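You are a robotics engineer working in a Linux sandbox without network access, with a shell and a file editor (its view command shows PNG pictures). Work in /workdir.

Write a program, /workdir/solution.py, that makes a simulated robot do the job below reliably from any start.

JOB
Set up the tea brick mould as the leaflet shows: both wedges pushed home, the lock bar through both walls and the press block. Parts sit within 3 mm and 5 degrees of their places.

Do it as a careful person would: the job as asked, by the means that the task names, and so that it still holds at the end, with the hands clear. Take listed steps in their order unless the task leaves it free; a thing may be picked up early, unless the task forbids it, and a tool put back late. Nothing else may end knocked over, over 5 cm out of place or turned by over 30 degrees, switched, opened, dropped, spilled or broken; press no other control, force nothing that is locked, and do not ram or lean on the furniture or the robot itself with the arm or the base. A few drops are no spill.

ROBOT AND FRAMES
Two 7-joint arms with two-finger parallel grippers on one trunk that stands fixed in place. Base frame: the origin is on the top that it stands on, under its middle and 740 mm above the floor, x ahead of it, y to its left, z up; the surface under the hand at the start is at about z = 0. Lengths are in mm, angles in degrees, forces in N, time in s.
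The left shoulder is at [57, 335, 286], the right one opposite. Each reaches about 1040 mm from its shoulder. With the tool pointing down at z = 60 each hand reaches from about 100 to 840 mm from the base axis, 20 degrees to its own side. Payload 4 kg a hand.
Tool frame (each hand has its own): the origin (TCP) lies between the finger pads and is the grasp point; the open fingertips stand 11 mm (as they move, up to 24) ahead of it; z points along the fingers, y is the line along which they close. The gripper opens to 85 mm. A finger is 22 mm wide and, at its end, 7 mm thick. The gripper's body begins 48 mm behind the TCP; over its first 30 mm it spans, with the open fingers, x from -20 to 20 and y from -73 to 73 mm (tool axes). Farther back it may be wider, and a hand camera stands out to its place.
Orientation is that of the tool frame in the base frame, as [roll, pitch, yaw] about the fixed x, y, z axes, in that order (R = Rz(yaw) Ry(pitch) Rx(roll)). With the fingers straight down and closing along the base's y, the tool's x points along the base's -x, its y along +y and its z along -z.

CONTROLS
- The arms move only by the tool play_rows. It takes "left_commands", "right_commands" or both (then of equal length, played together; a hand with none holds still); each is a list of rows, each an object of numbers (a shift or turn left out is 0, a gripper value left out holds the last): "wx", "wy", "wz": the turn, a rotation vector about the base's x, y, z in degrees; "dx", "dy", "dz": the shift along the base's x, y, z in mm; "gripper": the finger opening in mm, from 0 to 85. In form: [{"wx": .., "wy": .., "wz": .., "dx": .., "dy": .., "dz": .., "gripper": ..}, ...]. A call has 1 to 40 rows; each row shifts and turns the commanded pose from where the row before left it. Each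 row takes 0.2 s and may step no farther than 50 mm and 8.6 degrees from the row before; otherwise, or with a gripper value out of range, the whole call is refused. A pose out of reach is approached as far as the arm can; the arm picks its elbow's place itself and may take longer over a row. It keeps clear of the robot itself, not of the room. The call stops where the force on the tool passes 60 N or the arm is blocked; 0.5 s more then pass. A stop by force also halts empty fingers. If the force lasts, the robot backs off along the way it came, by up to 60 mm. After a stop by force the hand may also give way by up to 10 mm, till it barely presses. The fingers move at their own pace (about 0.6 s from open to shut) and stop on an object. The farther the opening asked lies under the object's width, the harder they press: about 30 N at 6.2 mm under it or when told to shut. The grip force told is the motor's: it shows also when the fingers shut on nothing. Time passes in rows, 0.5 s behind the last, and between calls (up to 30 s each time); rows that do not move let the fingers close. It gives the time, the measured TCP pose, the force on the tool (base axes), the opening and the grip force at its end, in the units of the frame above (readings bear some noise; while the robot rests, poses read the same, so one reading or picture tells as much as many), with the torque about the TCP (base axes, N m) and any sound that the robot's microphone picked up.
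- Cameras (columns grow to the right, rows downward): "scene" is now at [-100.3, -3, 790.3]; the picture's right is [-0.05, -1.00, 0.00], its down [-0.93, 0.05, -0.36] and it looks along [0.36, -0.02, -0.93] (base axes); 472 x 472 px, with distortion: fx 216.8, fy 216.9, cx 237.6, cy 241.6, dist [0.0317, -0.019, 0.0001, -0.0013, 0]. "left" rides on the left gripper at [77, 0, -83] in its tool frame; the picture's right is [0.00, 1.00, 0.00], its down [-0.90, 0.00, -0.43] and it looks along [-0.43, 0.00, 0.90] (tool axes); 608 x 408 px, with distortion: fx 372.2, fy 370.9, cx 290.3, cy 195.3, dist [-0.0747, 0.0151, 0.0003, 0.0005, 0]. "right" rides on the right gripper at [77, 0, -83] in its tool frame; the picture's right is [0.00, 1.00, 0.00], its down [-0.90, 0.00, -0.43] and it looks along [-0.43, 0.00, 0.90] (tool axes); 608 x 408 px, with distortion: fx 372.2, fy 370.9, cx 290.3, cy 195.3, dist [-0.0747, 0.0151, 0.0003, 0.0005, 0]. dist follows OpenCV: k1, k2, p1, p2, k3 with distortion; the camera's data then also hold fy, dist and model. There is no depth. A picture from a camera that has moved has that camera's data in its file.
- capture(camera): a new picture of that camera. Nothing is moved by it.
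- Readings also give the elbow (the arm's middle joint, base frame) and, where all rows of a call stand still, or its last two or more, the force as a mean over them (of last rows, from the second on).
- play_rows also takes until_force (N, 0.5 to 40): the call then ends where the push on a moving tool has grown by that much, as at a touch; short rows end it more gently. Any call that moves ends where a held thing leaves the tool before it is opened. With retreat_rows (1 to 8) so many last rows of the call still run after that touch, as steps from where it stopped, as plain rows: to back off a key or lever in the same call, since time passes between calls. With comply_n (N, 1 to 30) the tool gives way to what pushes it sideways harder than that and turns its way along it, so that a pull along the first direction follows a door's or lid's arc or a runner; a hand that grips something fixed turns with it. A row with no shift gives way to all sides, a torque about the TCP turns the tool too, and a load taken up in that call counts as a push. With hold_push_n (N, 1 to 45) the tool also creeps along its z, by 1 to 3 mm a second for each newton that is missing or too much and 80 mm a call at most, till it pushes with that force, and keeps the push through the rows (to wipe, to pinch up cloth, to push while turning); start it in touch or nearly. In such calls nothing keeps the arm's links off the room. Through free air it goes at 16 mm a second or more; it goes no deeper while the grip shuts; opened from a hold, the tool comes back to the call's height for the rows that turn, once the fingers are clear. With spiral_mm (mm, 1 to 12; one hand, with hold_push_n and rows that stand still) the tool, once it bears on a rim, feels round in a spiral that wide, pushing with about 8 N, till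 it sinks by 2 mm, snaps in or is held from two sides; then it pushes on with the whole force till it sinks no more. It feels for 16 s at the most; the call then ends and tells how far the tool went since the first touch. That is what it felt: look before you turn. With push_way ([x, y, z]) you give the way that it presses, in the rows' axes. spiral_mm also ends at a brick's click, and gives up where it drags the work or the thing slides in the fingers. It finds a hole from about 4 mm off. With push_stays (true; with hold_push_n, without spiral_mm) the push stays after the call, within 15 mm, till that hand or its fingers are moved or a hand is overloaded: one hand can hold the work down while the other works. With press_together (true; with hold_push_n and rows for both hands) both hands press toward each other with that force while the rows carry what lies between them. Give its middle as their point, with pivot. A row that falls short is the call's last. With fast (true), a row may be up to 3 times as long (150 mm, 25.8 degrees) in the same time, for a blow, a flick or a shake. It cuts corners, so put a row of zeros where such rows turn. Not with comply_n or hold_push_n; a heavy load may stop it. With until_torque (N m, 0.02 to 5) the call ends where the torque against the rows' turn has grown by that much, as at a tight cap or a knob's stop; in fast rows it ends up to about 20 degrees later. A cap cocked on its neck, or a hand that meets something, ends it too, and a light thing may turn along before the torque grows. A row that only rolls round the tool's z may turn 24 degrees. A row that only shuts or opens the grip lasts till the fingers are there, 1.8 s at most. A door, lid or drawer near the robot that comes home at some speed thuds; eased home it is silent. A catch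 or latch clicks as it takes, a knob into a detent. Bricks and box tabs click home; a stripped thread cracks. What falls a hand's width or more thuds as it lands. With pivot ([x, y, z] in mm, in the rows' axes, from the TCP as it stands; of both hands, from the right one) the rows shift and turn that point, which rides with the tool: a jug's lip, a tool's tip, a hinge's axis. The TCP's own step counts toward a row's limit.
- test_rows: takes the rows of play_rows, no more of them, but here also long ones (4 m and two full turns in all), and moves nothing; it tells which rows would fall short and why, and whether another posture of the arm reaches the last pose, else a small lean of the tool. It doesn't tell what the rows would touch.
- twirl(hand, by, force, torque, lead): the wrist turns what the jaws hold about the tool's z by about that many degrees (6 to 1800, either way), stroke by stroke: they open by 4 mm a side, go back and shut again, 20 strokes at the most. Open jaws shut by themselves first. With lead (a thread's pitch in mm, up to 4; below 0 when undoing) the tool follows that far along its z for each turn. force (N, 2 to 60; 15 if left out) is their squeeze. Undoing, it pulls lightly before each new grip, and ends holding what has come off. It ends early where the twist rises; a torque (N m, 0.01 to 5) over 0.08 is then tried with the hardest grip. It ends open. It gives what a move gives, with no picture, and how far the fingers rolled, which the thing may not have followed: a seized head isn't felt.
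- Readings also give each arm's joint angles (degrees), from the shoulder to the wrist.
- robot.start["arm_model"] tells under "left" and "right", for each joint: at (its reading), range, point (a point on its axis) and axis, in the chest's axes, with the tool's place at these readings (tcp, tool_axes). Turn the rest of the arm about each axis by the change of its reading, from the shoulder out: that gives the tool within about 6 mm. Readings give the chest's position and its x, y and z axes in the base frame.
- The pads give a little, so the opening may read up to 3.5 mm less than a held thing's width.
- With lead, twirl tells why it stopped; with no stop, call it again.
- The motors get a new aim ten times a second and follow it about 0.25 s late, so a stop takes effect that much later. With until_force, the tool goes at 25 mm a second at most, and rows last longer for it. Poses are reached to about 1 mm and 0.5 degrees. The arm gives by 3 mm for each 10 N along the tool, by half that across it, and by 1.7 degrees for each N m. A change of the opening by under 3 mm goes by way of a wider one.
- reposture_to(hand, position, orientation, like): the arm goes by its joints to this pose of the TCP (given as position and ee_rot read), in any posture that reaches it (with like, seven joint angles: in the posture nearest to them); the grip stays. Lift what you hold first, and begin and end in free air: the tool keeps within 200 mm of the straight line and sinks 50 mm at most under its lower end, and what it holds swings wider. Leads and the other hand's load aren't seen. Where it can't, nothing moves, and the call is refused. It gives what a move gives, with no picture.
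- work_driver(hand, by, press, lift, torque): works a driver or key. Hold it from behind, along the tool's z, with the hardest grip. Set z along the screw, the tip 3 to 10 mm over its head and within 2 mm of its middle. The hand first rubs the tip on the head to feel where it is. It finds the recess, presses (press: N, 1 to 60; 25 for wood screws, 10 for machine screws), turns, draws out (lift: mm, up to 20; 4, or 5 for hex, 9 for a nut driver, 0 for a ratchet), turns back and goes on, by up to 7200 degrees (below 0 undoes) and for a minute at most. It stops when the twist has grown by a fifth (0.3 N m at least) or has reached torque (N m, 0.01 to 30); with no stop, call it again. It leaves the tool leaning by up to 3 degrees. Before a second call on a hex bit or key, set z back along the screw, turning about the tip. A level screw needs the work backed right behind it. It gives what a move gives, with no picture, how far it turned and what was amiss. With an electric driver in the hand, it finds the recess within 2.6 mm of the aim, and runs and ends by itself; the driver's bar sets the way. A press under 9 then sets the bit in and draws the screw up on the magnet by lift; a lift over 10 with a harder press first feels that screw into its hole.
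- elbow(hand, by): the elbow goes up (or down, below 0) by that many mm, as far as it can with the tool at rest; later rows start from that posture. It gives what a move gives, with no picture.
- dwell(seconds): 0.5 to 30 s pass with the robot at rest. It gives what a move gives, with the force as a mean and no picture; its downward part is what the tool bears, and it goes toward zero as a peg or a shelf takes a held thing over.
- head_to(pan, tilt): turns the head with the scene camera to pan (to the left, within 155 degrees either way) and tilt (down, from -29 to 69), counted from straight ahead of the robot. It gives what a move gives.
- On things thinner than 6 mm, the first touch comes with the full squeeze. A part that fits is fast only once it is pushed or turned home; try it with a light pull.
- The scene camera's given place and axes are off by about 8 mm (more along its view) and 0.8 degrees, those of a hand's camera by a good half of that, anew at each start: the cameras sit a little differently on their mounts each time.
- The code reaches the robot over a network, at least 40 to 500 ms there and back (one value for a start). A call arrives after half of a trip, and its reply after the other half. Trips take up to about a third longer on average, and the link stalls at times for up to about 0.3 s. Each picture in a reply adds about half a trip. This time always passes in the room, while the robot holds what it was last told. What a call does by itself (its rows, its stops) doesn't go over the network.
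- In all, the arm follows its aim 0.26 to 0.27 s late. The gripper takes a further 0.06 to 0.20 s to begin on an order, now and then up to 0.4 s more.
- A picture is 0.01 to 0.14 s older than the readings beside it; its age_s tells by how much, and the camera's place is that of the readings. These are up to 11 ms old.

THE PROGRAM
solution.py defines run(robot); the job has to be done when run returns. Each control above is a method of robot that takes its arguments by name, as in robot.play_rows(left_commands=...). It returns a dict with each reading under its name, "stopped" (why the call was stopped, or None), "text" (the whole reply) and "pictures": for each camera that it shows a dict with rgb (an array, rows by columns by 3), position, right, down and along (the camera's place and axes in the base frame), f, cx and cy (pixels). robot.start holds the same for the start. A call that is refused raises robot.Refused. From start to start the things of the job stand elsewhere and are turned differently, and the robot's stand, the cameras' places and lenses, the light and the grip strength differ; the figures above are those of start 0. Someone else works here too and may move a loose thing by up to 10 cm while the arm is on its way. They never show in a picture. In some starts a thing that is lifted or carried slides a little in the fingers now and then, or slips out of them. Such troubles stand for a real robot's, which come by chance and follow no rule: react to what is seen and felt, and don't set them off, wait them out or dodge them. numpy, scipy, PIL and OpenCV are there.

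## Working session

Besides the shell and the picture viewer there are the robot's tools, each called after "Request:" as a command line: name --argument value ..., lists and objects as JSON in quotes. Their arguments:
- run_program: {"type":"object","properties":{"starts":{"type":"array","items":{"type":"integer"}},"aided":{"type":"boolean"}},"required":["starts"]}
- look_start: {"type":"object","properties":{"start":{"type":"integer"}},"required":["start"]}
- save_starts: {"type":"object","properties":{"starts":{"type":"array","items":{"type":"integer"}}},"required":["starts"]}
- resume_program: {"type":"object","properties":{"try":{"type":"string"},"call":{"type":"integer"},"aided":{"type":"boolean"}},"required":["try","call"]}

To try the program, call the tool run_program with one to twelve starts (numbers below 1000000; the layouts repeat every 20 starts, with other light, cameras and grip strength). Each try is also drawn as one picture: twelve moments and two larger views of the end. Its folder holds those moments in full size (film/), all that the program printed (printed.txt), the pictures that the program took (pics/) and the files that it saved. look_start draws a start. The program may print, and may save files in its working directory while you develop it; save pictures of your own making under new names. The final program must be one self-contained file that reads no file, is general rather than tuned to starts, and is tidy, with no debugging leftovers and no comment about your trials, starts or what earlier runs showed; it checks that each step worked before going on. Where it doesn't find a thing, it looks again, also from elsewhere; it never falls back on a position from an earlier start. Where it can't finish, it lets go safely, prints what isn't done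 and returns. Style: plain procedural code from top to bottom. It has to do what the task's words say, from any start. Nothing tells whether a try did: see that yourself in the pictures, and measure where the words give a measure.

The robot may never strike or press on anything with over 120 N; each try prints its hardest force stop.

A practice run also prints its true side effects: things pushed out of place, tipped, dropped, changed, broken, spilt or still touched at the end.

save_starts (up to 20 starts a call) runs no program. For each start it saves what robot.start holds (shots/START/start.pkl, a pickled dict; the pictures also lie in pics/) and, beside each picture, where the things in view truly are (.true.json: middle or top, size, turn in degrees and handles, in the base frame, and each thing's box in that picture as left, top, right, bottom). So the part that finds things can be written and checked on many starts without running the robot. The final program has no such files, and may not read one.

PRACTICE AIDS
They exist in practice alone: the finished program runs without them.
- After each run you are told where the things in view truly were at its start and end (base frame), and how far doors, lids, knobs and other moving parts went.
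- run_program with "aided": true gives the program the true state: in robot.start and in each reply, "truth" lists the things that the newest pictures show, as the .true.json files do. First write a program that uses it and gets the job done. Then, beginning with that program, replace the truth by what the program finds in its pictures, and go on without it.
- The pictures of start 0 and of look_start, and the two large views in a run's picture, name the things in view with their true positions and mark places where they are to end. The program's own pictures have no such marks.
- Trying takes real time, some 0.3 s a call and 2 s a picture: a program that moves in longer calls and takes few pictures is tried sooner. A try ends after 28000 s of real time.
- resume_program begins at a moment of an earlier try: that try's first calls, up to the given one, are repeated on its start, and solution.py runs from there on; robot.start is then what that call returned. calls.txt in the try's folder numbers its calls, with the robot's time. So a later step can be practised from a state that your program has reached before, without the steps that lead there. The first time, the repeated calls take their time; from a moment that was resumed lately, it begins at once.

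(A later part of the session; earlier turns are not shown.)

```bash
cd /workdir && python -c "
import pickle,glob
s=pickle.load(open(sorted(glob.glob('shots/*/start.pkl'))[0],'rb'))
for h in ('left','right'):
    m=s['arm_model'][h]
    print(h, m['range'])
"; grep -h "REFUSED" runs/02[3-6]_*/log.txt | sed -E 's/([0-9]\.[0-9])[0-9]+/\1/g' | cut -c1-260; grep "travel .* dq" runs/02[1-7]_*/log.txt | awk '$NF>30' | grep -v "186.1" | cut -c1-150
```

```text
left [[-175.0, 175.0], [-126.0, 126.0], [-175.0, 175.0], [2.0, 145.0], [-175.0, 175.0], [-117.0, 117.0], [-175.0, 175.0]]
right [[-175.0, 175.0], [-126.0, 126.0], [-175.0, 175.0], [2.0, 145.0], [-175.0, 175.0], [-117.0, 117.0], [-175.0, 175.0]]
[487 1938s]    !! REFUSED reposture_to {'hand': 'right', 'position': [420.9, 294.0, 150.0], 'orientation': [180.0, -70.0, 29.9], 'like': [77.1, 54.1, 0.0, 97.3, -59.8, -52.8, 25.9]} it found no way there; nothing moved
[518 2038s]    !! REFUSED reposture_to {'hand': 'left', 'position': [448.5, 319.7, 120.0], 'orientation': [-180.0, -69.9, -120.0], 'like': [-24.3, 64.8, 0.0, 74.4, -34.3, 103.7, 156.9]} it found no way there; nothing moved
[641 2276s]    !! REFUSED reposture_to {'hand': 'left', 'position': [441.2, -416.8, 120.0], 'orientation': [179.9, -59.9, -90.0], 'like': [51.4, 62.5, 0.0, 68.0, 83.7, -32.8, -60.7]} it found no way there; nothing moved
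[111 418s]    !! REFUSED reposture_to {'hand': 'left', 'position': [302.4, -17.9, 240.0], 'orientation': [180.0, 0.0, 0.0], 'like': [55.1, 19.3, 0.0, 95.7, 0.0, 64.8, -55.1]} it found no way there; nothing moved
[97 398s]    !! REFUSED reposture_to {'hand': 'right', 'position': [302.4, 96.0, 240.0], 'orientation': [180.0, 0.0, 0.0], 'like': [60.3, 27.6, 0.0, 82.6, 0.0, 69.6, -60.3]} it found no way there; nothing moved
[909 3347s]    !! REFUSED reposture_to {'hand': 'left', 'position': [456.8, -210.8, 123.1], 'orientation': [180.0, -42.2, -59.9], 'like': [50.9, 40.9, 0.0, 102.1, 50.4, -7.9, -43.4]} it found no way there; nothing moved
[691 2957s]    !! REFUSED reposture_to {'hand': 'left', 'position': [-3.0, -154.6, 182.8], 'orientation': [-147.4, 2.0, -97.2], 'like': [115.8, 38.5, 0.0, 84.5, 31.5, 73.0, -31.7]} it found no way there; nothing moved
[692 2957s]    !! REFUSED reposture_to {'hand': 'left', 'position': [-17.2, -179.8, 216.6], 'orientation': [-166.0, 18.5, -151.1], 'like': [111.8, 35.0, 0.0, 79.1, 23.6, 72.6, 33.0]} it found no way there; nothing moved
[693 2957s]    !! REFUSED reposture_to {'hand': 'left', 'position': [-23.9, -193.8, 237.9], 'orientation': [-175.1, 18.0, 179.0], 'like': [109.8, 33.3, 0.0, 76.3, 19.6, 72.4, 65.4]} it found no way there; nothing moved
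[763 2525s]    !! REFUSED reposture_to {'hand': 'left', 'position': [383.7, 324.4, 130.0], 'orientation': [180.0, 49.8, 120.0], 'like': [-44.0, 32.9, 0.0, 136.5, -67.9, 53.0, -12.7]} it found no way there; nothing moved
[784 2587s]    !! REFUSED reposture_to {'hand': 'right', 'position': [369.3, 290.1, 150.0], 'orientation': [180.0, -39.7, 30.0], 'like': [75.1, 44.5, 0.0, 84.5, 55.4, 33.4, -88.2]} it found no way there; nothing moved
[343 1128s]    !! REFUSED reposture_to {'hand': 'left', 'position': [300.0, 760.0, 380.0], 'orientation': [180.0, 0.0, 59.9], 'like': [-60.8, 25.1, 0.0, 60.7, 0.0, 94.1, 0.8]} it found no way there; nothing moved
[355 1160s]    !! REFUSED reposture_to {'hand': 'right', 'position': [458.9, 230.7, 120.0], 'orientation': [-179.9, 47.3, -150.0], 'like': [65.6, 45.5, 0.0, 97.2, -81.1, -25.7, -125.7]} it found no way there; nothing moved
[357 1165s]    !! REFUSED reposture_to {'hand': 'right', 'position': [458.9, 230.7, 120.0], 'orientation': [-179.9, 47.3, -150.0], 'like': [65.6, 45.5, 0.0, 97.2, -81.1, -25.7, -125.7]} it found no way there; nothing moved
[531 1831s]    !! REFUSED reposture_to {'hand': 'right', 'position': [543.0, 304.6, 142.8], 'orientation': [180.0, 49.9, 180.0], 'like': [68.8, 66.6, 0.0, 43.9, 54.7, 60.9, 86.6]} it found no way there; nothing moved
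[104 345s]    !! REFUSED reposture_to {'hand': 'left', 'position': [286.1, 450.0, 415.7], 'orientation': [180.0, -19.9, 0.0], 'like': [-44.9, -19.9, 0.0, 105.3, -14.1, 80.4, 45.5]} it found no way there; nothing moved
[106 347s]    !! REFUSED reposture_to {'hand': 'left', 'position': [286.1, 450.0, 415.7], 'orientation': [180.0, -19.9, 0.0], 'like': [-44.9, -19.9, 0.0, 105.3, -14.1, 80.4, 45.5]} it found no way there; nothing moved
[108 349s]    !! REFUSED reposture_to {'hand': 'left', 'position': [286.1, 450.0, 415.7], 'orientation': [180.0, -19.9, 0.0], 'like': [-44.9, -19.9, 0.0, 105.3, -14.1, 80.4, 45.5]} it found no way there; nothing moved
[109 349s]    !! REFUSED reposture_to {'hand': 'left', 'position': [286.1, 450.0, 415.7], 'orientation': [180.0, -19.9, 0.0], 'like': [-44.9, -19.9, 0.0, 105.3, -14.1, 80.4, 45.5]} it found no way there; nothing moved
[111 350s]    !! REFUSED reposture_to {'hand': 'left', 'position': [286.1, 450.0, 415.7], 'orientation': [180.0, -19.9, 0.0], 'like': [-44.9, -19.9, 0.0, 105.3, -14.1, 80.4, 45.5]} it found no way there; nothing moved
[113 351s]    !! REFUSED reposture_to {'hand': 'left', 'position': [286.1, 450.0, 415.7], 'orientation': [180.0, -19.9, 0.0], 'like': [-44.9, -19.9, 0.0, 105.3, -14.1, 80.4, 45.5]} it found no way there; nothing moved
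[114 351s]    !! REFUSED reposture_to {'hand': 'left', 'position': [286.1, 450.0, 415.7], 'orientation': [180.0, -19.9, 0.0], 'like': [-44.9, -19.9, 0.0, 105.3, -14.1, 80.4, 45.5]} it found no way there; nothing moved
[116 353s]    !! REFUSED reposture_to {'hand': 'left', 'position': [286.1, 450.0, 415.7], 'orientation': [180.0, -19.9, 0.0], 'like': [-44.9, -19.9, 0.0, 105.3, -14.1, 80.4, 45.5]} it found no way there; nothing moved
[118 354s]    !! REFUSED reposture_to {'hand': 'left', 'position': [286.1, 450.0, 415.7], 'orientation': [180.0, -19.9, 0.0], 'like': [-44.9, -19.9, 0.0, 105.3, -14.1, 80.4, 45.5]} it found no way there; nothing moved
[119 354s]    !! REFUSED reposture_to {'hand': 'left', 'position': [286.1, 450.0, 415.7], 'orientation': [180.0, -19.9, 0.0], 'like': [-44.9, -19.9, 0.0, 105.3, -14.1, 80.4, 45.5]} it found no way there; nothing moved
[121 355s]    !! REFUSED reposture_to {'hand': 'left', 'position': [286.1, 450.0, 415.7], 'orientation': [180.0, -19.9, 0.0], 'like': [-44.9, -19.9, 0.0, 105.3, -14.1, 80.4, 45.5]} it found no way there; nothing moved
[123 356s]    !! REFUSED reposture_to {'hand': 'left', 'position': [286.1, 450.0, 415.7], 'orientation': [180.0, -19.9, 0.0], 'like': [-44.9, -19.9, 0.0, 105.3, -14.1, 80.4, 45.5]} it found no way there; nothing moved
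[125 356s]    !! REFUSED reposture_to {'hand': 'left', 'position': [286.1, 150.0, 415.7], 'orientation': [180.0, -19.9, 0.0], 'like': [56.2, -13.4, 0.0, 101.3, 16.7, 81.0, -57.2]} it found no way there; nothing moved
[126 356s]    !! REFUSED reposture_to {'hand': 'left', 'position': [320.8, 311.1, 405.9], 'orientation': [-179.8, -12.7, 0.3], 'like': [5.9, -16.6, 0.0, 103.2, 1.5, 80.7, -6.4]} it found no way there; nothing moved
[127 356s]    !! REFUSED reposture_to {'hand': 'left', 'position': [310.4, 383.3, 408.6], 'orientation': [178.5, -14.6, 0.6], 'like': [-19.2, -18.2, 0.0, 104.1, -6.0, 80.6, 19.0]} it found no way there; nothing moved
[378 1370s]    !! REFUSED reposture_to {'hand': 'right', 'position': [340.8, 287.8, 148.5], 'orientation': [-131.8, 0.9, 9.5], 'like': [50.5, 44.3, 0.0, 93.0, -80.2, 35.2, 25.1]} it found no way there; nothing moved
[379 1370s]    !! REFUSED reposture_to {'hand': 'right', 'position': [388.7, 247.7, 132.1], 'orientation': [-145.3, -28.4, 34.6], 'like': [47.8, 42.8, 0.0, 96.5, -79.8, 28.1, 65.4]} it found no way there; nothing moved
[380 1370s]    !! REFUSED reposture_to {'hand': 'right', 'position': [411.3, 225.0, 125.0], 'orientation': [-160.5, -37.5, 54.4], 'like': [46.5, 42.0, 0.0, 98.2, -79.7, 24.5, 85.5]} it found no way there; nothing moved
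[765 2719s]    !! REFUSED reposture_to {'hand': 'left', 'position': [418.7, 54.5, 158.5], 'orientation': [-179.9, 10.0, 178.6], 'like': [41.9, 24.2, 0.0, 106.7, 9.7, 41.8, 132.5]} it found no way there; nothing moved
[766 2719s]    !! REFUSED reposture_to {'hand': 'left', 'position': [480.8, -152.8, 166.1], 'orientation': [-178.9, -5.6, -57.1], 'like': [49.0, 47.5, 0.0, 60.2, 0.3, 66.5, 7.9]} it found no way there; nothing moved
[504 1651s]    !! REFUSED reposture_to {'hand': 'left', 'position': [386.8, -288.8, 120.0], 'orientation': [180.0, 50.2, 149.9], 'like': [76.4, 48.8, 0.0, 92.2, -88.8, -33.8, -125.3]} it found no way there; nothing moved
[506 1655s]    !! REFUSED reposture_to {'hand': 'left', 'position': [386.8, -288.8, 120.0], 'orientation': [180.0, 50.2, 149.9], 'like': [76.4, 48.8, 0.0, 92.2, -88.8, -33.8, -125.3]} it found no way there; nothing moved
[334 1185s]    !! REFUSED reposture_to {'hand': 'right', 'position': [453.1, 304.6, 142.8], 'orientation': [180.0, 49.8, 180.0], 'like': [76.1, 62.1, 0.0, 54.2, 56.2, 63.1, 76.9]} it found no way there; nothing moved
runs/024_start60/log.txt:[912 3361s] travel left [ 386.8 -280.9  123.2  180.   -42.3  -60. ] dq 75
runs/024_start66/log.txt:[688 2929s] travel left [ -99.3 -277.5  262.1 -180.    15.   150. ] dq 66
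runs/024_start66/log.txt:[1317 6078s] travel left [ -99.3 -277.5  262.1 -180.    15.   150. ] dq 66
runs/024_start66/log.txt:[1324 6116s] travel right [368.5 -43.7  81.5 179.6 -40.    3.9] dq 181
runs/024_start68/log.txt:[442 1452s] travel right [ 269.6   79.    87.5 -179.7  -40.    98.4] dq 182
runs/024_start68/log.txt:[776 2572s] travel right [ 333.4  269.4  111.7 -180.    50.  -150. ] dq 180
runs/024_start70/log.txt:[161 558s] travel left [ 440.  -259.1  104.4 -180.   -50.2  -90. ] dq 181
runs/024_start72/log.txt:[361 1177s] travel right [ 388.9  300.8  106.4 -180.    47.3 -150. ] dq 181
runs/024_start72/log.txt:[688 2178s] travel left [ 395.  -288.5  117.9  180.   -50.   -90. ] dq 179
runs/026_start64/log.txt:[369 1353s] travel right [333.7 151.1  81.2 179.8 -40.   79. ] dq 117
runs/026_start64/log.txt:[383 1378s] travel right [343.8 201.  101.6 179.8 -39.8  79. ] dq 178
runs/026_start64/log.txt:[448 1618s] travel right [ 329.8  127.7   81.2 -179.6  -40.    78.6] dq 177
runs/026_start67/log.txt:[205 669s] travel left [ 395.  -262.8  107.7 -180.   -49.9  -90. ] dq 184
runs/026_start75/log.txt:[303 1100s] travel left [ 398.7 -355.8   81.4 -179.8  -40.   -62.2] dq 46
runs/027_start80/log.txt:[252 827s] travel left [ 395. -226.   88. -180.  -40.  -90.] dq 181
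```

```bash
cd /workdir && cat dev/ed.py && grep -n "route(\|halfway(\|swing_to(" src/*.py dev/*.py | grep -v "^dev/src_\|_resume" | cut -c1-170; cat dev/t4.py
```

```text
def sub(p, pairs):
    s=open(p).read()
    for a,b in pairs:
        assert s.count(a)==1, (p,a,s.count(a))
        s=s.replace(a,b)
    open(p,'w').write(s)
def between(p,a,b,new):
    s=open(p).read(); i=s.index(a); j=s.index(b,i) if b else len(s)
    open(p,'w').write(s[:i]+new+s[j:])
src/d_arm.py:35:def halfway(hand, start, end):
src/d_arm.py:153:def route(hand, start, end, opening, load=None):
src/d_arm.py:189:            middle = halfway(hand, out[-1], back[-1])
src/d_arm.py:202:def swing_to(hand, pose, splits=2):
src/d_arm.py:211:        for stop in (halfway(hand, tool_of(hand), pose), pose):
src/d_arm.py:212:            swing_to(hand, stop, splits - 1)
src/d_arm.py:222:    stops = route(hand, tool_of(hand), end, max(openings), STATE['load'].get(hand))
src/d_arm.py:228:                swing_to(hand, stop)
src/e_survey.py:62:            if route(hand, tool_of(hand), pose, 85):
src/f_plan.py:183:    return route(plan['hand'], start, end, plan['width'], dict(thing=thing, in_hand=inv(grip))) is not None
src/g_steps.py:303:        swing_to(hand, overhead_pose(330, 450 * SIDE[hand]))
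dev/handlook.py:5:    swing_to('left', frame(330, 120, 330, 90) @ DOWN)
dev/handlook.py:8:    swing_to('right', p)
dev/handlook.py:11:        swing_to('left', frame(330, 120, 330, yaw) @ DOWN)
dev/sol_020.py:707:def route(hand, start, end, opening, load=None):
dev/sol_020.py:756:def swing_to(hand, pose):
dev/sol_020.py:772:    stops = route(hand, tool_of(hand), end, max(openings), STATE['load'].get(hand))
dev/sol_020.py:778:                swing_to(hand, stop)
dev/sol_020.py:1376:        swing_to(hand, overhead_pose(330, 450 * SIDE[hand]))
dev/sol_021.py:620:def halfway(hand, start, end):
dev/sol_021.py:736:def route(hand, start, end, opening, load=None):
dev/sol_021.py:772:            middle = halfway(hand, out[-1], back[-1])
dev/sol_021.py:785:def swing_to(hand, pose, splits=2):
dev/sol_021.py:794:        for stop in (halfway(hand, tool_of(hand), pose), pose):
dev/sol_021.py:795:            swing_to(hand, stop, splits - 1)
dev/sol_021.py:805:    stops = route(hand, tool_of(hand), end, max(openings), STATE['load'].get(hand))
dev/sol_021.py:811:                swing_to(hand, stop)
dev/sol_021.py:1409:        swing_to(hand, overhead_pose(330, 450 * SIDE[hand]))
dev/stress.py:16:            if route(hand, tool_of(hand), pose, plan['width'], STATE['load'][hand]) and leeway(hand, pose) > 0:
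dev/t4.py:14:            r=route(p['hand'],raised(a,45),b,p['width'],dict(thing=x,in_hand=inv(g)))
dev/t4.py:15:            r0=route(p['hand'],parking_pose(p['hand']),backed(a,HOVER),min(85,p['width']+16))
dev/x_self.py:10:                if route('left', here, top, 56) is None: log('noroute', name, yaw, pitch, z); continue
exec(open('/workdir/dev/data.py').read())
F=pickle.load(open('dev/survey_fit.pkl','rb'))
for n in map(int,sys.argv[1:]):
    views,_,t=survey_data(n); STATE['mount'],things=F[n]
    map_table(views); STATE['things']=things; map_strangers(); things[0]['parts']=[]; assert things[0]['kind']=='bed'
    line=''; t0=time.time()
    for kind in ORDER:
        line+=' '+kind[:2]+':'
        while True:
            p=next_carry(loose_parts(kind))
            if not p:
                line+='NONE'; x=[x for x in things if x['kind']==kind and is_loose(x)][0]; g=seats_for(kind)[0]; x.update(pose=g['pose'],seat=g['seat']); things[0]['parts'].append(x); break
            x=p['thing']; g=p['grip']; a=taking_pose(x['pose'],p); b=way_in(kind,p['goal'],g)[0]
            r=route(p['hand'],raised(a,45),b,p['width'],dict(thing=x,in_hand=inv(g)))
            r0=route(p['hand'],parking_pose(p['hand']),backed(a,HOVER),min(85,p['width']+16))
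            line+=f"{p['hand'][0]}{p['cost']:.0f}t{np.degrees(np.arccos(-g[2,2])):.0f}"+(' NOROUTE' if r is None else f'h{max(q[0][2,3] for q in r):.0f}/{len(r)}'+(f"R{p['roll']}" if p['roll'] else ''))+(' NOROUTE0' if r0 is None else '')
            x['pose']=p['goal']['pose']
            if 'seat' in p['goal']: x['seat']=p['goal']['seat']; things[0]['parts'].append(x); break
            line+='>'
    print(n,round(time.time()-t0),line,flush=True)
```

```bash
cd /workdir && cat src/a_shapes.py src/b_fit.py
```

```text
"""Set up the tea brick mould: plate, long walls, short walls, wedges, press block, lock bar.

Poses are 4x4 matrices, lengths are in mm and angles in degrees. Each thing is a dict with its
kind and its pose; a part's own frame has x along its length and the origin under its middle.
"""
import itertools

import cv2
import numpy as np
from numpy.linalg import inv, norm
from scipy import ndimage
from scipy.spatial import ConvexHull, KDTree
from scipy.spatial.transform import Rotation

HANDS = ('left', 'right')
TABLE = -0.2
SHAPES = {}
STATE = {}


class Setback(Exception):
    """A step did not work out, and may be tried again."""


# ---------------------------------------------------------------- poses

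def frame(x=0, y=0, z=0, yaw=0, pitch=0, roll=0):
    pose = np.eye(4)
    pose[:3, :3] = Rotation.from_euler('xyz', [roll, pitch, yaw], degrees=True).as_matrix()
    pose[:3, 3] = x, y, z
    return pose


def moved(pose, shift, turn=(0, 0, 0)):
    """The pose shifted, and turned about its own origin, along the base's axes."""
    out = pose.copy()
    out[:3, :3] = Rotation.from_rotvec(turn, degrees=True).as_matrix() @ pose[:3, :3]
    out[:3, 3] += shift
    return out


def raised(pose, height):
    out = pose.copy()
    out[..., 2, 3] += height
    return out


def backed(pose, distance):
    """The tool pose drawn back along the fingers."""
    return pose @ frame(z=-distance)


def difference(start, end):
    """The shift and the turn (a rotation vector) that take one pose to another."""
    turn = Rotation.from_matrix(end[:3, :3] @ start[:3, :3].T).as_rotvec(degrees=True)
    return end[:3, 3] - start[:3, 3], turn


def apply(pose, points):
    return points @ pose[:3, :3].T + pose[:3, 3]


def unit(vectors):
    return vectors / np.maximum(norm(vectors, axis=-1, keepdims=True), 1e-9)


def wrap(angle):
    return (angle + 180) % 360 - 180


# ---------------------------------------------------------------- shapes

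def box(x0, x1, y0, y1, z0, z1):
    return np.array(list(itertools.product((x0, x1), (y0, y1), (z0, z1))), float)


def mirrored(axis, solids):
    return solids + [solid * np.where(np.arange(3) == axis, -1, 1) for solid in solids]


def part_solids():
    """Each kind of part as a list of convex solids with eight corners."""
    lug = box(-20.9, 20.9, 57, 68, 17.6, 37.8)
    lug[[0, 4], 1] = 54.7
    bed_ends = mirrored(0, [box(65.8, 85.1, 26.4, 42.6, 9.5, 17.6), box(20.9, 27.3, 43.2, 68, 17.6, 37.8)])
    bed_side = [box(-85.1, 85.1, 21, 26.4, 9.5, 17.6), box(-85.1, 85.1, 42.6, 70.1, 9.5, 17.6), lug]
    wedge = box(-19.9, 19.9, -8.05, 8.05, 0, 37.8)
    wedge[[2, 6], 1] = 3.05
    bar_tip = box(59.2, 65, -4.95, 4.95, 0, 9.9)
    bar_tip[4:] = box(65, 65, -2.85, 2.85, 2.1, 7.8)[4:]
    return {
        'bed': [box(-85.1, 85.1, -70.1, 70.1, 0, 9.5), box(-36, 36, -21, 21, 9.5, 14.6)]
        + mirrored(0, [box(36, 85.1, -21, 21, 9.5, 17.6)]) + mirrored(1, bed_side + bed_ends),
        'plate': [box(-41.3, 41.3, -26.2, 26.2, 2.6, 10.65), box(-35.3, 35.3, -20.3, 20.3, 0, 2.6)],
        'long wall': [box(-6, 6, -7.4, 7.4, 0, 51.4), box(-6, 6, -7.4, 7.4, 62.9, 71.8)] + mirrored(0, [
            box(6, 41.55, -7.4, 7.4, 0, 71.8), box(41.55, 54.85, -7.4, 7.4, 0, 8.6),
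            box(41.55, 54.85, -2.5, 7.4, 8.6, 71.8), box(54.85, 64.9, -7.4, 7.4, 0, 71.8)]),
        'short wall': [box(-31.3, 31.3, -5.95, 5.95, 0, 35.8)],
        'wedge': [wedge],
        'press block': [box(-41.1, 41.1, -26.2, 26.2, 0, 13.5), box(-6, 6, -6.85, 6.85, 13.5, 21),
                        box(-6, 6, -6.85, 6.85, 33.2, 61.8)] + mirrored(0, [box(6, 53.9, -6.85, 6.85, 13.5, 61.8)]),
        'lock bar': [box(-59.2, 59.2, -4.95, 4.95, 0, 9.9)] + mirrored(0, [bar_tip])}


def face_planes(solids):
    """Outward normal and offset of the six faces of each solid."""
    corners = np.array(solids)[:, [(0, 1, 3, 2), (4, 6, 7, 5), (0, 4, 5, 1), (2, 3, 7, 6), (0, 2, 6, 4), (1, 5, 7, 3)]]
    middles = corners.mean(2)
    normals = unit(np.cross(corners[:, :, 2] - corners[:, :, 0], corners[:, :, 3] - corners[:, :, 1]))
    normals *= np.sign((normals * (middles - middles.mean(1, keepdims=True))).sum(2))[..., None]
    return normals, (normals * middles).sum(2)


def edge_samples(solids, spacing):
    """Points along the real edges of a shape: position, direction and the way out into the air."""
    normals, offsets = face_planes(solids)
    angles = (np.arange(16) + 0.5) * np.pi / 8
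    samples = {}
    for solid, a, bit in itertools.product(solids, range(8), (1, 2, 4)):
        if a & bit:
            continue
        span = solid[a | bit] - solid[a]
        way = unit(span)
        side = unit(np.cross(way, np.eye(3)[np.argmin(abs(way))]))
        ring = np.outer(np.cos(angles), side) + np.outer(np.sin(angles), np.cross(way, side))
        count = max(1, round(norm(span) / spacing))
        for point in solid[a] + np.outer((np.arange(count) + 0.5) / count, span):
            inside = ((normals @ (point + 0.2 * ring).T) <= offsets[..., None]).all(1).any(0)
            if inside.sum() % 8:
                samples[tuple(np.round(point))] = point, way, unit(ring[~inside].sum(0))
    return np.array(list(samples.values())).transpose(1, 0, 2)


def surface_points(solids, spacing):
    points = []
    for solid in solids:
        steps = [np.linspace(0, 1, int(norm(solid[bit] - solid[0]) / spacing) + 2) for bit in (4, 2, 1)]
        grid = np.stack(np.meshgrid(*steps), -1).reshape(-1, 1, 3)
        grid = grid[((grid == 0) | (grid == 1)).any((1, 2))]
        points.append(np.where(box(0, 1, 0, 1, 0, 1), grid, 1 - grid).prod(2) @ solid)
    return np.vstack(points)


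def resting_poses(corners, weight_centre):
    """The ways in which a shape can rest on the table, upright first."""
    rests = []
    for plane in sorted(ConvexHull(corners).equations, key=lambda plane: plane[2]):
        if all(plane[:3] @ rest[2, :3] > -0.99 for rest in rests):
            rest = np.eye(4)
            rest[:3, :3] = Rotation.align_vectors([[0, 0, -1]], [plane[:3]])[0].as_matrix()
            rest[:3, 3] = *-(rest[:2, :3] @ weight_centre), TABLE - plane[3]
            lying = apply(rest, corners)
            footprint = cv2.convexHull(lying[lying[:, 2] < TABLE + 0.1, :2].astype(np.float32))
            if cv2.pointPolygonTest(footprint, (0, 0), True) > 2:
                rests.append(rest)
    return rests


def build_shapes():
    for kind, solids in part_solids().items():
        corners = np.vstack(solids)
        volumes = [np.ptp(solid, axis=0).prod() for solid in solids]
        centre = np.average([solid.mean(0) for solid in solids], axis=0, weights=volumes)
        rests = resting_poses(corners, centre)
        if kind == 'short wall':
            rests = [rest for rest in rests if rest[2, :3].sum() > 0]
        SHAPES[kind] = dict(corners=corners, centre=centre, radius=norm(corners - centre, axis=1).max(),
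                            planes=face_planes(solids), surface=surface_points(solids, 6),
                            edges=edge_samples(solids, 3 if kind == 'bed' else 2),
                            rests=rests[:1] if kind in ('bed', 'lock bar') else rests)


def centre_of(thing):
    return apply(thing['pose'], SHAPES[thing['kind']]['centre'])


def middle_of(thing):
    corners = SHAPES[thing['kind']]['corners']
    return apply(thing['pose'], (corners.min(0) + corners.max(0)) / 2)


def put(thing, pose):
    """Give a thing a new pose; the parts that sit in it go along."""
    for part in thing.get('parts', ()):
        part['pose'] = pose @ inv(thing['pose']) @ part['pose']
    thing['pose'] = pose


def is_loose(thing):
    return thing['kind'] != 'bed' and 'seat' not in thing


def without(things, *some):
    return [thing for thing in things if not any(thing is other for other in some)]


def inside(kind, points, depth=0):
    """Which points, given in a part's own frame, lie at least that deep in it."""
    normals, offsets = SHAPES[kind]['planes']
    return (normals @ points.T < offsets[..., None] - depth).all(1).any(0)


def overlaps(thing, other):
    """Whether one thing reaches well into the other."""
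    points = apply(inv(other['pose']) @ thing['pose'], SHAPES[thing['kind']]['surface'])
    return inside(other['kind'], points, 2).any() or norm(centre_of(thing) - centre_of(other)) < 12


def finger_reach(opening):
    """How far the fingertips stand ahead of the TCP."""
    return np.sqrt(57.15 ** 2 - (opening / 2 - 5.3) ** 2) - 32.4


def pad_points(opening):
    """A point for each square millimetre of the finger pads, midway between them, in the tool frame."""
    return np.stack(np.meshgrid(np.arange(-10.5, 11), [0], finger_reach(opening) - np.arange(0.5, 30)), -1).reshape(-1, 3)


def hand_boxes(opening):
    """The hand as boxes in the tool frame (x, y and z ranges); each stands for itself and its mirror image in y."""
    half, tip = opening / 2, finger_reach(opening)
    knuckle = np.interp(opening, (0, 26, 85), (57, 61.5, 64.5)), np.interp(opening, (0, 85), (-62, -85))
    link = np.linspace((half + 26, tip - 49), knuckle, 4)
    return np.array([(-11, 11, half, half + 7, tip - 38, tip),
                     (-8, 8, half, half + 13.5, tip - 38, tip - 5),
                     (-14, 14, half, half + 32.5, tip - 57, tip - 38),
                     (-19.5, 19.5, min(half, 10), half + 14, -90, tip - 55),
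                     *[(-14, 14, 30, y + 6.5, -95, z + 7) for y, z in link[1:]],
                     (-20, 20, 0, 42, -95, -48),
                     (-38, 38, 0, 40, -200, -93),
                     (-46, 46, 0, 46, -350, -200),
                     (62, 100, 0, 16, -115, -80),
                     (35, 90, 0, 50, -165, -115)])


# ---------------------------------------------------------------- measuring by edges

NOMINAL_MOUNT = frame(76.9, 0, -83, pitch=-25.5) @ frame(yaw=90)
ON_TABLE = (20, 20, 0.02, 0.01, 0.01, 20)
ADRIFT = (10, 10, 10, 15, 15, 15)


def make_view(picture, hand, tool, opening):
    rgb = np.asarray(picture['rgb'], np.float32)
    smooth = cv2.GaussianBlur(rgb, (0, 0), 0.7)
    grain = np.median(norm(smooth[:, 1:] - smooth[:, :-1], axis=2))
    return dict(hand=hand, tool=tool, opening=opening, image=smooth, faint=max(2.0, 1.6 * grain),
                focal=np.array([picture['f'], picture['fy']]), middle=np.array([picture['cx'], picture['cy']]),
                distortion=np.array(picture['dist'], float))


def camera_of(view):
    return view['tool'] @ STATE['mount'][view['hand']]


def project(view, points):
    """Pixel positions of points of the base frame; far outside the picture for those behind the camera."""
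    local = apply(inv(camera_of(view)), points)
    x, y = np.clip(local[:, :2] / np.maximum(local[:, 2:], 1), -1.5, 1.5).T
    k1, k2, p1, p2, k3 = view['distortion']
    r = x * x + y * y
    radial = 1 + r * (k1 + r * (k2 + r * k3))
    bent = np.stack([x * radial + 2 * p1 * x * y + p2 * (r + 2 * x * x),
                     y * radial + 2 * p2 * x * y + p1 * (r + 2 * y * y)], 1)
    return bent * view['focal'] + view['middle']


def in_picture(view, pixels, border=5):
    return ((pixels > border) & (pixels < np.array(view['image'].shape[1::-1]) - 1 - border)).all(1)


def sample(image, pixels):
    pixels = pixels.astype(np.float32)
    return cv2.remap(image, pixels[..., 0], pixels[..., 1], cv2.INTER_CUBIC, borderMode=cv2.BORDER_REPLICATE)


def hidden(planes, pose, eye, points):
    """Which points lie behind a shape, seen from the eye."""
    normals, offsets = planes
    eye, points = apply(inv(pose), eye), apply(inv(pose), points)
    rates = normals @ (points - eye).T
    crossings = (offsets - normals @ eye)[..., None] / np.where(abs(rates) < 1e-9, 1e-9, rates)
    enter = np.where(rates < 0, crossings, 0).max(1, initial=0)
    leave = np.where(rates < 0, 1, crossings).min(1, initial=1)
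    return (enter < leave).any(0)


def behind_fingers(view, points):
    grown = hand_boxes(view['opening'])[:7] + [-1.5, 1.5, -1, 2, -1, 1.5]
    planes = face_planes(mirrored(1, [box(*limits) for limits in grown]))
    return hidden(planes, view['tool'], camera_of(view)[:3, 3], points)


def in_sight(view, things, points):
    """The indices of those points that neither the fingers nor the things hide from the camera."""
    eye = camera_of(view)[:3, 3]
    sights = unit(points - eye)
    seen = in_picture(view, project(view, points))
    seen[seen] = ~behind_fingers(view, points[seen])
    for thing in things:
        shape, way = SHAPES[thing['kind']], centre_of(thing) - eye
        near = seen & (way @ way - (sights @ way) ** 2 < shape['radius'] ** 2)
        if near.any():
            seen[near] = ~hidden(shape['planes'], thing['pose'], eye, points[near])
    return np.flatnonzero(seen)


def visible_edges(view, thing, others):
    """The thing's edge points that the camera can see: base position, pixel, and the pixel direction across."""
    points, ways, outs = SHAPES[thing['kind']]['edges']
    keep = in_sight(view, [thing, *without(others, thing)], apply(thing['pose'], points + 0.1 * outs))
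    world = apply(thing['pose'], points[keep])
    pixels = project(view, world)
    along = unit(project(view, apply(thing['pose'], points[keep] + ways[keep])) - pixels)
    return world, pixels, along[:, ::-1] * [1, -1]


def nearest_edges(view, pixels, across, width):
    """Look across each expected edge for a real one: its offset in pixels, and how clear it is (0 to 1)."""
    steps = np.arange(-width - 1.5, width + 1.51, 0.5)
    lines = pixels[:, None] + steps[:, None] * across[:, None]
    along = (across[:, ::-1] * [1, -1])[:, None]
    profile = np.mean([sample(view['image'], lines + shift * along) for shift in (-1.5, 0, 1.5)], axis=0)
    slope = norm(profile[:, 2:] - profile[:, :-2], axis=2)
    before, here, after = slope[:, :-2], slope[:, 1:-1], slope[:, 2:]
    steps = steps[2:-2]
    merit = np.where((here >= before) & (here > after), np.sqrt(here) * np.exp(-0.5 * (steps / width) ** 2), 0)
    best = np.arange(len(merit)), merit.argmax(1)
    bend = np.minimum(before[best] - 2 * here[best] + after[best], -1e-6)
    offsets = steps[best[1]] + np.clip(0.25 * (before[best] - after[best]) / bend, -0.5, 0.5)
    return offsets, np.clip((here[best] / view['faint'] - 1) / 2, 0, 1) * (merit[best] > 0)


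def best_shift(view, pixels, across, reach):
    """The shift of up to `reach` pixels that lays most of the expected edges on real ones."""
    down, right = np.gradient(cv2.GaussianBlur(view['image'], (0, 0), 1) / view['faint'], axis=(0, 1))
    steps = np.arange(-reach, reach + 1, 2)
    shifts = np.stack(np.meshgrid(steps, steps), -1).reshape(-1, 2)
    some = slice(None, None, len(pixels) // 200 + 1)
    u, v = np.clip(pixels[some] + shifts[:, None] + 0.5, 0, np.array(view['image'].shape[1::-1]) - 1).astype(int).T
    slope = norm(right[v, u] * across[some, None, :1] + down[v, u] * across[some, None, 1:], axis=2)
    return shifts[np.argmax(np.tanh(slope / 3).mean(0) * (1 - 0.15 * norm(shifts, axis=1) / reach))]


def motion_rates(gradients, points, about):
    """How pixel offsets change with a small shift (mm) and turn (degrees) in the frame `about`."""
    turning = np.radians(np.cross(points - about[:3, 3], gradients))
    return np.hstack([gradients @ about[:3, :3], turning @ about[:3, :3]])


def small_motion(step):
    return moved(np.eye(4), step[:3], step[3:])


def fit(views, things, spread, others=(), axes=np.eye(4), widths=(5, 3, 2, 1.5), reach=0, calibrate=False):
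    """Move the things till their edges lie on those in the pictures.

    `spread` tells how far off each may be: three shifts and three turns along `axes`.
    `reach` is how many pixels away they are first sought. With `calibrate`, the mounts of the hand cameras are fitted too.
    """
    spreads = np.concatenate([spread] * len(things) + [(6, 6, 6, 1, 1, 1)] * len(HANDS))
    total = np.zeros(len(spreads))
    for width in widths:
        pivots = [moved(axes, centre_of(thing) - axes[:3, 3]) for thing in things]
        rates, offsets, weights = [np.zeros((0, len(total)))], [[]], [[]]
        for view, (index, thing) in itertools.product(views, enumerate(things)):
            world, pixels, across = visible_edges(view, thing, [*things, *without(others, *things)])
            if len(world) < 5:
                continue
            shift = best_shift(view, pixels, across, reach) if reach else np.zeros(2)
            offset, clear = nearest_edges(view, pixels + shift, across, width)
            gradients = np.stack([((project(view, world + way) - pixels) * across).sum(1) for way in np.eye(3)], 1)
            rate = np.zeros((len(world), len(total) // 6, 6))
            rate[:, index] = motion_rates(gradients, world, pivots[index])
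            if calibrate:
                rate[:, len(things) + HANDS.index(view['hand'])] = -motion_rates(gradients, world, camera_of(view))
            rates.append(rate.reshape(len(world), -1))
            offsets.append(offset + across @ shift)
            weights.append(clear)
        rates, offsets, weights = np.vstack(rates), np.concatenate(offsets), np.concatenate(weights)
        step = np.zeros(len(total))
        for scale in np.geomspace(width + reach, max(0.4, width / 5), 6):
            trust = weights / (1 + ((offsets - rates @ step) / scale) ** 2) ** 2
            step = np.linalg.solve(rates.T * trust @ rates + np.diag(spreads ** -2.0),
                                   rates.T * trust @ offsets - total / spreads ** 2)
        total, reach = total + step, 0
        step = step.reshape(-1, 6)
        for thing, pivot, change in zip(things, pivots, step):
            put(thing, pivot @ small_motion(change) @ inv(pivot) @ thing['pose'])
        for hand, change in zip(HANDS, step[len(things):]):
            STATE['mount'][hand] = STATE['mount'][hand] @ small_motion(change)


def edges_shown(views, thing, others):
    """For each expected edge point of a thing, from 0 to 1, how well the pictures show it."""
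    shown = []
    for view in views:
        world, pixels, across = visible_edges(view, thing, others)
        if len(world):
            offset, clear = nearest_edges(view, pixels, across, 1.5)
            shown.extend(np.minimum(2 * clear, 1) * np.exp(-0.5 * (offset / 0.8) ** 2))
    return np.array(shown)


def agreement(views, thing, others=()):
    """The share of a thing's expected edges that the pictures do show."""
    shown = edges_shown(views, thing, others)
    return shown.sum() / (len(shown) + 5)


def evidence(views, thing, others):
    """Edges that are there count for a pose, and those that are missing count against it."""
    return (edges_shown(views, thing, others) - 0.4).sum()
```

```bash
cd /workdir && cat src/c_find.py
```

```text
# ---------------------------------------------------------------- finding things by colour and outline

# Colour against the mat's, in logarithms: the range of red over blue, of green over both, and of brightness.
COLOURS = {'mat': ((-0.09, 0.09), (-0.03, 0.025), (-1.0, 0.22)),
           'paper': ((0.14, 0.45), (-0.05, 0.04), (0.05, 1.2)),
           'bed': ((0.05, 0.36), (0.035, 0.12), (-1.6, -0.1)),
           'plate': ((0.55, 1.25), (0.115, 0.24), (-0.7, 0.8)),
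           'long wall': ((0.4, 1.0), (-0.035, 0.035), (-1.3, 0.3)),
           'short wall': ((0.4, 1.0), (-0.035, 0.035), (-1.3, 0.3)),
           'wedge': ((0.1, 0.95), (-0.17, -0.045), (-1.7, 0.3)),
           'press block': ((0.45, 1.0), (0.04, 0.115), (-0.8, 0.6)),
           'lock bar': ((0.14, 0.45), (-0.04, 0.03), (-0.4, 1.0))}
CELL = 5
FLOOR_PLAN = np.stack(np.meshgrid(np.arange(-100, 760, CELL), np.arange(-1000, 1000, CELL), [TABLE], indexing='ij'), -1)[:, :, 0]


def colour_share(view, name):
    """For each pixel, from 0 to 1, how well it has the named colour. The bluest large area is the mat."""
    if 'tones' not in view:
        red, green, blue = np.log(view['image'] + 4).transpose(2, 0, 1)
        tones = np.stack([red - blue, green - (red + blue) / 2, green], -1)
        lit = tones[green > np.log(70)]
        mat = lit[abs(lit[:, 0] - np.percentile(lit[:, 0], 15)) < 0.06]
        view['tones'] = (tones - np.median(mat, axis=0)).astype(np.float16)
    if name not in view:
        low, high = np.transpose(COLOURS[name])
        beyond = np.maximum(low - view['tones'], view['tones'] - high) / (0.06, 0.015, 0.15)
        view[name] = np.clip(1 - beyond.max(2), 0, 1).astype(np.float16)
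    return view[name].astype(np.float32)


def point_at(view, pixel, height):
    """The point at that height which the camera sees at the pixel."""
    flat = cv2.undistortPoints(np.array([[(pixel - view['middle']) / view['focal']]]), np.eye(3), view['distortion'])
    camera = camera_of(view)
    sight = camera[:3, :3] @ [*flat[0, 0], 1]
    return camera[:3, 3] + sight * (height - camera[2, 3]) / sight[2]


def outline(view, thing, corner, size):
    """Masks of the thing and of a ring around it, in a window of the picture."""
    mask = np.zeros(size, np.uint8)
    pixels = project(view, apply(thing['pose'], SHAPES[thing['kind']]['corners'])) - corner
    for solid in np.round(pixels * 16).astype(np.int32).reshape(-1, 8, 2):
        cv2.fillConvexPoly(mask, cv2.convexHull(solid), 1, shift=4)
    return mask, cv2.dilate(mask, np.ones((9, 9), np.uint8)) - mask


def best_outline(view, likeness, kind, pixel, yaws):
    """Near the pixel, the yaw and pixel at which the outline of an upright part fits best, and how well."""
    shape = SHAPES[kind]
    place = point_at(view, pixel, shape['centre'][2])
    scale = view['focal'][0] / (camera_of(view)[2, 3] - 60)
    radius = int(scale * 1.1 * shape['radius']) + 6
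    slack = radius // 3
    u, v = np.clip(pixel, 0, np.array(likeness.shape[::-1]) - 1)
    window = np.pad(likeness, radius + slack)[v:, u:][:2 * (radius + slack) + 1, :2 * (radius + slack) + 1]
    results = []
    for yaw in yaws:
        thing = dict(kind=kind, pose=frame(*place[:2], 0, yaw) @ shape['rests'][0])
        mask, ring = outline(view, thing, pixel - radius, (2 * radius + 1,) * 2)
        pattern = (mask / (mask.sum() + 1) - 0.7 * ring / (ring.sum() + 1)).astype(np.float32)
        _, score, _, shift = cv2.minMaxLoc(cv2.matchTemplate(window, pattern, cv2.TM_CCORR))
        results.append((score, yaw, np.add((u - slack, v - slack), shift)))
    return max(results, key=lambda result: result[0])


def guesses(view, kind, known):
    """Rough poses, with their merit, at which that kind of part may stand on a patch of its colour."""
    shape = SHAPES[kind]
    colour = colour_share(view, kind)
    likeness = (colour + 1 - colour_share(view, 'mat')) / 2
    for thing in known:
        colour[outline(view, thing, (0, 0), colour.shape)[0] > 0] = 0
    patches = (cv2.GaussianBlur(colour, (0, 0), 3 if kind == 'bed' else 1.2) > 0.45).astype(np.uint8)
    _, _, stats, middles = cv2.connectedComponentsWithStats(patches)
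    size = np.sort(np.ptp(shape['corners'], axis=0)) * view['focal'][0] / camera_of(view)[2, 3]
    fitting = (stats[:, 4] > 0.35 * size[0] * size[2]) & (stats[:, 2:4].max(1) < 2.5 * norm(size))
    found = []
    for middle in middles[1:][fitting[1:]]:
        score, yaw, pixel = best_outline(view, likeness, kind, middle.astype(int), range(0, 360, 12))
        if score > 0.35:
            score, yaw, pixel = best_outline(view, likeness, kind, pixel, range(yaw - 9, yaw + 10, 3))
            x, y, _ = point_at(view, pixel, shape['centre'][2])
            found.append((score, frame(x, y, 0, yaw) @ shape['rests'][0]))
    return found


def looks_right(views, thing):
    """How well, in its best picture, a thing has its own colour inside its outline and the mat around it."""
    best = 0
    for view in views:
        if in_picture(view, project(view, centre_of(thing)[None]))[0]:
            mask, ring = outline(view, thing, (0, 0), view['image'].shape[:2])
            own, around = (colour_share(view, name)[area > 0].sum() / (area.sum() + 1)
                           for name, area in ((thing['kind'], mask), ('mat', ring)))
            best = max(best, min(1, own / 0.5) * min(1, around / 0.7) ** 2)
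    return best


def own_colour(views, thing, others):
    """The share of a thing's visible surface that has its own colour, in its best picture."""
    points, best = apply(thing['pose'], SHAPES[thing['kind']]['surface']), 0
    for view in views:
        lifted = points + 0.5 * unit(camera_of(view)[:3, 3] - points)
        u, v = np.round(project(view, lifted[in_sight(view, [thing, *without(others, thing)], lifted)])).astype(int).T
        best = max(best, colour_share(view, thing['kind'])[v, u].sum() / (len(u) + 3))
    return best


def fit_either_way(views, thing, others, reach=0):
    """Fit a thing that stands on the table, also turned by half a turn if its two sides differ; tell how well it agrees.

    The evidence for the way it faces adds up from one look to the next.
    """
    results, others = [], without(others, thing)
    for yaw in (0, 180) if thing['kind'] in ('long wall', 'wedge') else (0,):
        trial = dict(thing, pose=thing['pose'] @ frame(yaw=yaw))
        fit(views, [trial], ON_TABLE, others, reach=reach)
        results.append((evidence(views, trial, others) + (0 if yaw else thing['facing']), trial['pose']))
    thing['pose'] = max(results, key=lambda result: result[0])[1]
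    thing['facing'] = np.ptp([result[0] for result in results])
    return agreement(views, thing, others)


def find(views, kind, known, least=0.58):
    """A thing of that kind that stands free on the mat and is not among the known ones; None if there is none."""
    rough = sorted((guess for view in views for guess in guesses(view, kind, known)), key=lambda guess: -guess[0])
    found = []
    for _, pose in rough[:20]:
        thing = dict(kind=kind, pose=pose, facing=0)
        if not any(overlaps(thing, other) for other in known):
            thing['score'] = fit_either_way(views, thing, known) * looks_right(views, thing)
            found.append(thing)
    found = [thing for thing in found if thing['score'] > least and not any(overlaps(thing, other) for other in known)]
    return max(found, key=lambda thing: thing['score'], default=None)


def map_table(views):
    """Note where the mat is bare, and put a steep ramp on the front edge of every leaflet."""
    cells = FLOOR_PLAN.reshape(-1, 3)
    bare, paper = np.zeros((2, *FLOOR_PLAN.shape[:2]), bool)
    for view in views:
        pixels = project(view, cells)
        seen = in_picture(view, pixels).reshape(bare.shape)
        pixels = pixels.reshape(*bare.shape, 2)
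        bare |= seen & (sample(colour_share(view, 'mat'), pixels) > 0.6)
        paper |= seen & (sample(colour_share(view, 'paper'), pixels) > 0.6)
    paper = cv2.morphologyEx(paper.astype(np.uint8), cv2.MORPH_CLOSE, np.ones((13, 13), np.uint8))
    paper = cv2.morphologyEx(paper & ~bare, cv2.MORPH_OPEN, np.ones((7, 13), np.uint8))
    paper[FLOOR_PLAN[..., 0] < 300] = 0
    columns = np.flatnonzero(paper.any(0))[::2]
    feet = FLOOR_PLAN[paper.argmax(0)[columns], columns] - (CELL / 2, 0, 0)
    ramp = [(0.5 * height, 0, height) for height in range(0, 280, 12)]
    STATE.update(bare=bare, leaflets=(feet[:, None] + ramp).reshape(-1, 3))


def map_strangers():
    """Note where the mat is covered by something other than the known things."""
    known = np.vstack([apply(thing['pose'], SHAPES[thing['kind']]['surface']) for thing in STATE['things']])
    covered = FLOOR_PLAN[ndimage.binary_opening(~STATE['bare'], np.ones((3, 3)))][:, :2]
    STATE['occupied'] = covered[KDTree(known[:, :2]).query(covered)[0] > 30]


# ---------------------------------------------------------------- finding a part that has fallen

def lattice(low, high, spacing):
    return np.stack(np.meshgrid(*map(np.arange, low, high, [spacing] * 3), indexing='ij'), -1)


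def colour_votes(view, kind, known, cells):
    """For each cell of space, from -1 to 1, how well the picture shows an unknown part of that kind there."""
    colour = colour_share(view, kind)
    fresh = np.ones(colour.shape, bool)
    for thing in known:
        if COLOURS[thing['kind']] == COLOURS[kind]:
            fresh &= outline(view, thing, (0, 0), colour.shape)[0] == 0
    size = np.sort(np.ptp(SHAPES[kind]['corners'], axis=0)) * view['focal'][0] / (camera_of(view)[2, 3] - 100)
    _, patches, stats, _ = cv2.connectedComponentsWithStats((fresh & (colour > 0.5)).astype(np.uint8))
    fresh &= (patches == 0) | (stats[patches, 4] < 3 * size[1] * size[2])
    by_pixel = colour * np.where(fresh, 2, 1.1) - 1
    votes = np.zeros(cells.shape[:3], np.float32)
    for layer, points in zip(votes, cells.reshape(len(cells), -1, 3)):
        seen = in_sight(view, known, points)
        u, v = np.round(project(view, points[seen])).astype(int).T
        layer.flat[seen] = by_pixel[v, u]
    return votes


def skin(kind, random):
    """Random points just under the surface of a part, from its centre, and the outward normals there."""
    shape = SHAPES[kind]
    points = random.uniform(shape['corners'].min(0), shape['corners'].max(0), (3000, 3))
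    normals = sum(np.outer(~inside(kind, points + 2 * way), way) for way in [*np.eye(3), *-np.eye(3)])
    keep = np.flatnonzero(inside(kind, points) & normals.any(1))[:150]
    return points[keep] - shape['centre'], normals[keep]


def likely_poses(views, kind, known, spot):
    """Poses near a spot in which a part covers most of its colour, the best first: random ones climb, and the worst drop out."""
    random, shape = np.random.default_rng(0), SHAPES[kind]
    reach = 1.3 * shape['radius'] + 30
    cells = lattice((*spot[:2] - reach, TABLE - 2), spot + reach, 3)
    votes = np.stack([colour_votes(view, kind, known, cells) for view in views], -1)
    votes[[0, -1]] = votes[:, [0, -1]] = votes[:, :, [0, -1]] = -2
    for thing in known:
        for layer, points in zip(votes, apply(inv(thing['pose']), cells)):
            layer[inside(thing['kind'], points.reshape(-1, 3), 1).reshape(layer.shape[:2])] = -2
    points, normals = skin(kind, random)
    sights = unit(np.array([camera_of(view)[:3, 3] - spot for view in views]))
    chances = np.maximum(votes.mean(3).ravel(), 1e-4) ** 2
    places = random.choice(cells.reshape(-1, 3), 5000, p=chances / chances.sum())
    turns, merits = Rotation.random(len(places), random).as_matrix(), np.full(len(places), -np.inf)
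    for stride in np.geomspace(20, 1, 100):
        new_places = places + random.normal(0, stride / 3, places.shape)
        new_turns = Rotation.from_rotvec(random.normal(0, stride, places.shape), degrees=True).as_matrix() @ turns
        filled = (new_places[:, None] + points @ new_turns.swapaxes(1, 2) - cells[0, 0, 0]) / 3
        x, y, z = np.clip(filled + 0.5, 0, np.array(cells.shape[:3]) - 1).astype(int).transpose(2, 0, 1)
        new_merits = (votes[x, y, z] * abs(normals @ (sights @ new_turns).swapaxes(1, 2))).sum((1, 2))
        better = new_merits > merits
        places[better], turns[better], merits[better] = new_places[better], new_turns[better], new_merits[better]
        keep = np.argsort(-merits)[:int(0.965 * len(merits))]
        places, turns, merits = places[keep], turns[keep], merits[keep]
    poses = np.tile(np.eye(4), (len(places), 1, 1))
    poses[:, :3, :3], poses[:, :3, 3] = turns, places - turns @ shape['centre']
    return poses


def turned_over(kind):
    """The turns of a part, in its own frame, after which it fills about the same box."""
    corners = SHAPES[kind]['corners']
    size, middle = np.ptp(corners, axis=0), frame(*(corners.min(0) + corners.max(0)) / 2)
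    return [moved(middle, 0, turn.as_rotvec(degrees=True)) @ inv(middle) for turn in Rotation.create_group('O')
            if abs(abs(turn.apply(size)) - size).max() < 3]


def best_of(views, kind, known, poses):
    """Fit a part freely from each of these poses; give the one that the pictures bear out best."""
    things = [dict(kind=kind, pose=pose, facing=8) for pose in poses]
    for thing in things:
        fit(views, [thing], ADRIFT, known, widths=(8, 5, 3, 2, 1.5))
    return max(things, key=lambda thing: evidence(views, thing, known) * min(1, own_colour(views, thing, known) / 0.5))


def find_anyhow(views, kind, known, spot):
    """The part of that kind near a spot, however it lies and whatever it rests on; None if there is none."""
    poses = []
    for pose in likely_poses(views, kind, known, spot):
        if all(max(map(norm, difference(pose, other))) > 8 for other in poses):
            poses.append(pose)
    thing = best_of(views, kind, known, poses[:25])
    poses = [thing['pose'] @ turn for turn in turned_over(kind)]
    if kind in ('short wall', 'lock bar'):  # alike on all sides, so whichever side is up is the top
        poses = [max(poses, key=lambda pose: pose[2, 2])]
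    thing = best_of(views, kind, known, poses)
    thing['score'] = agreement(views, thing, known) * min(1, own_colour(views, thing, known) / 0.3)
    return thing if thing['score'] > 0.6 and evidence(views, thing, known) > 30 else None
```

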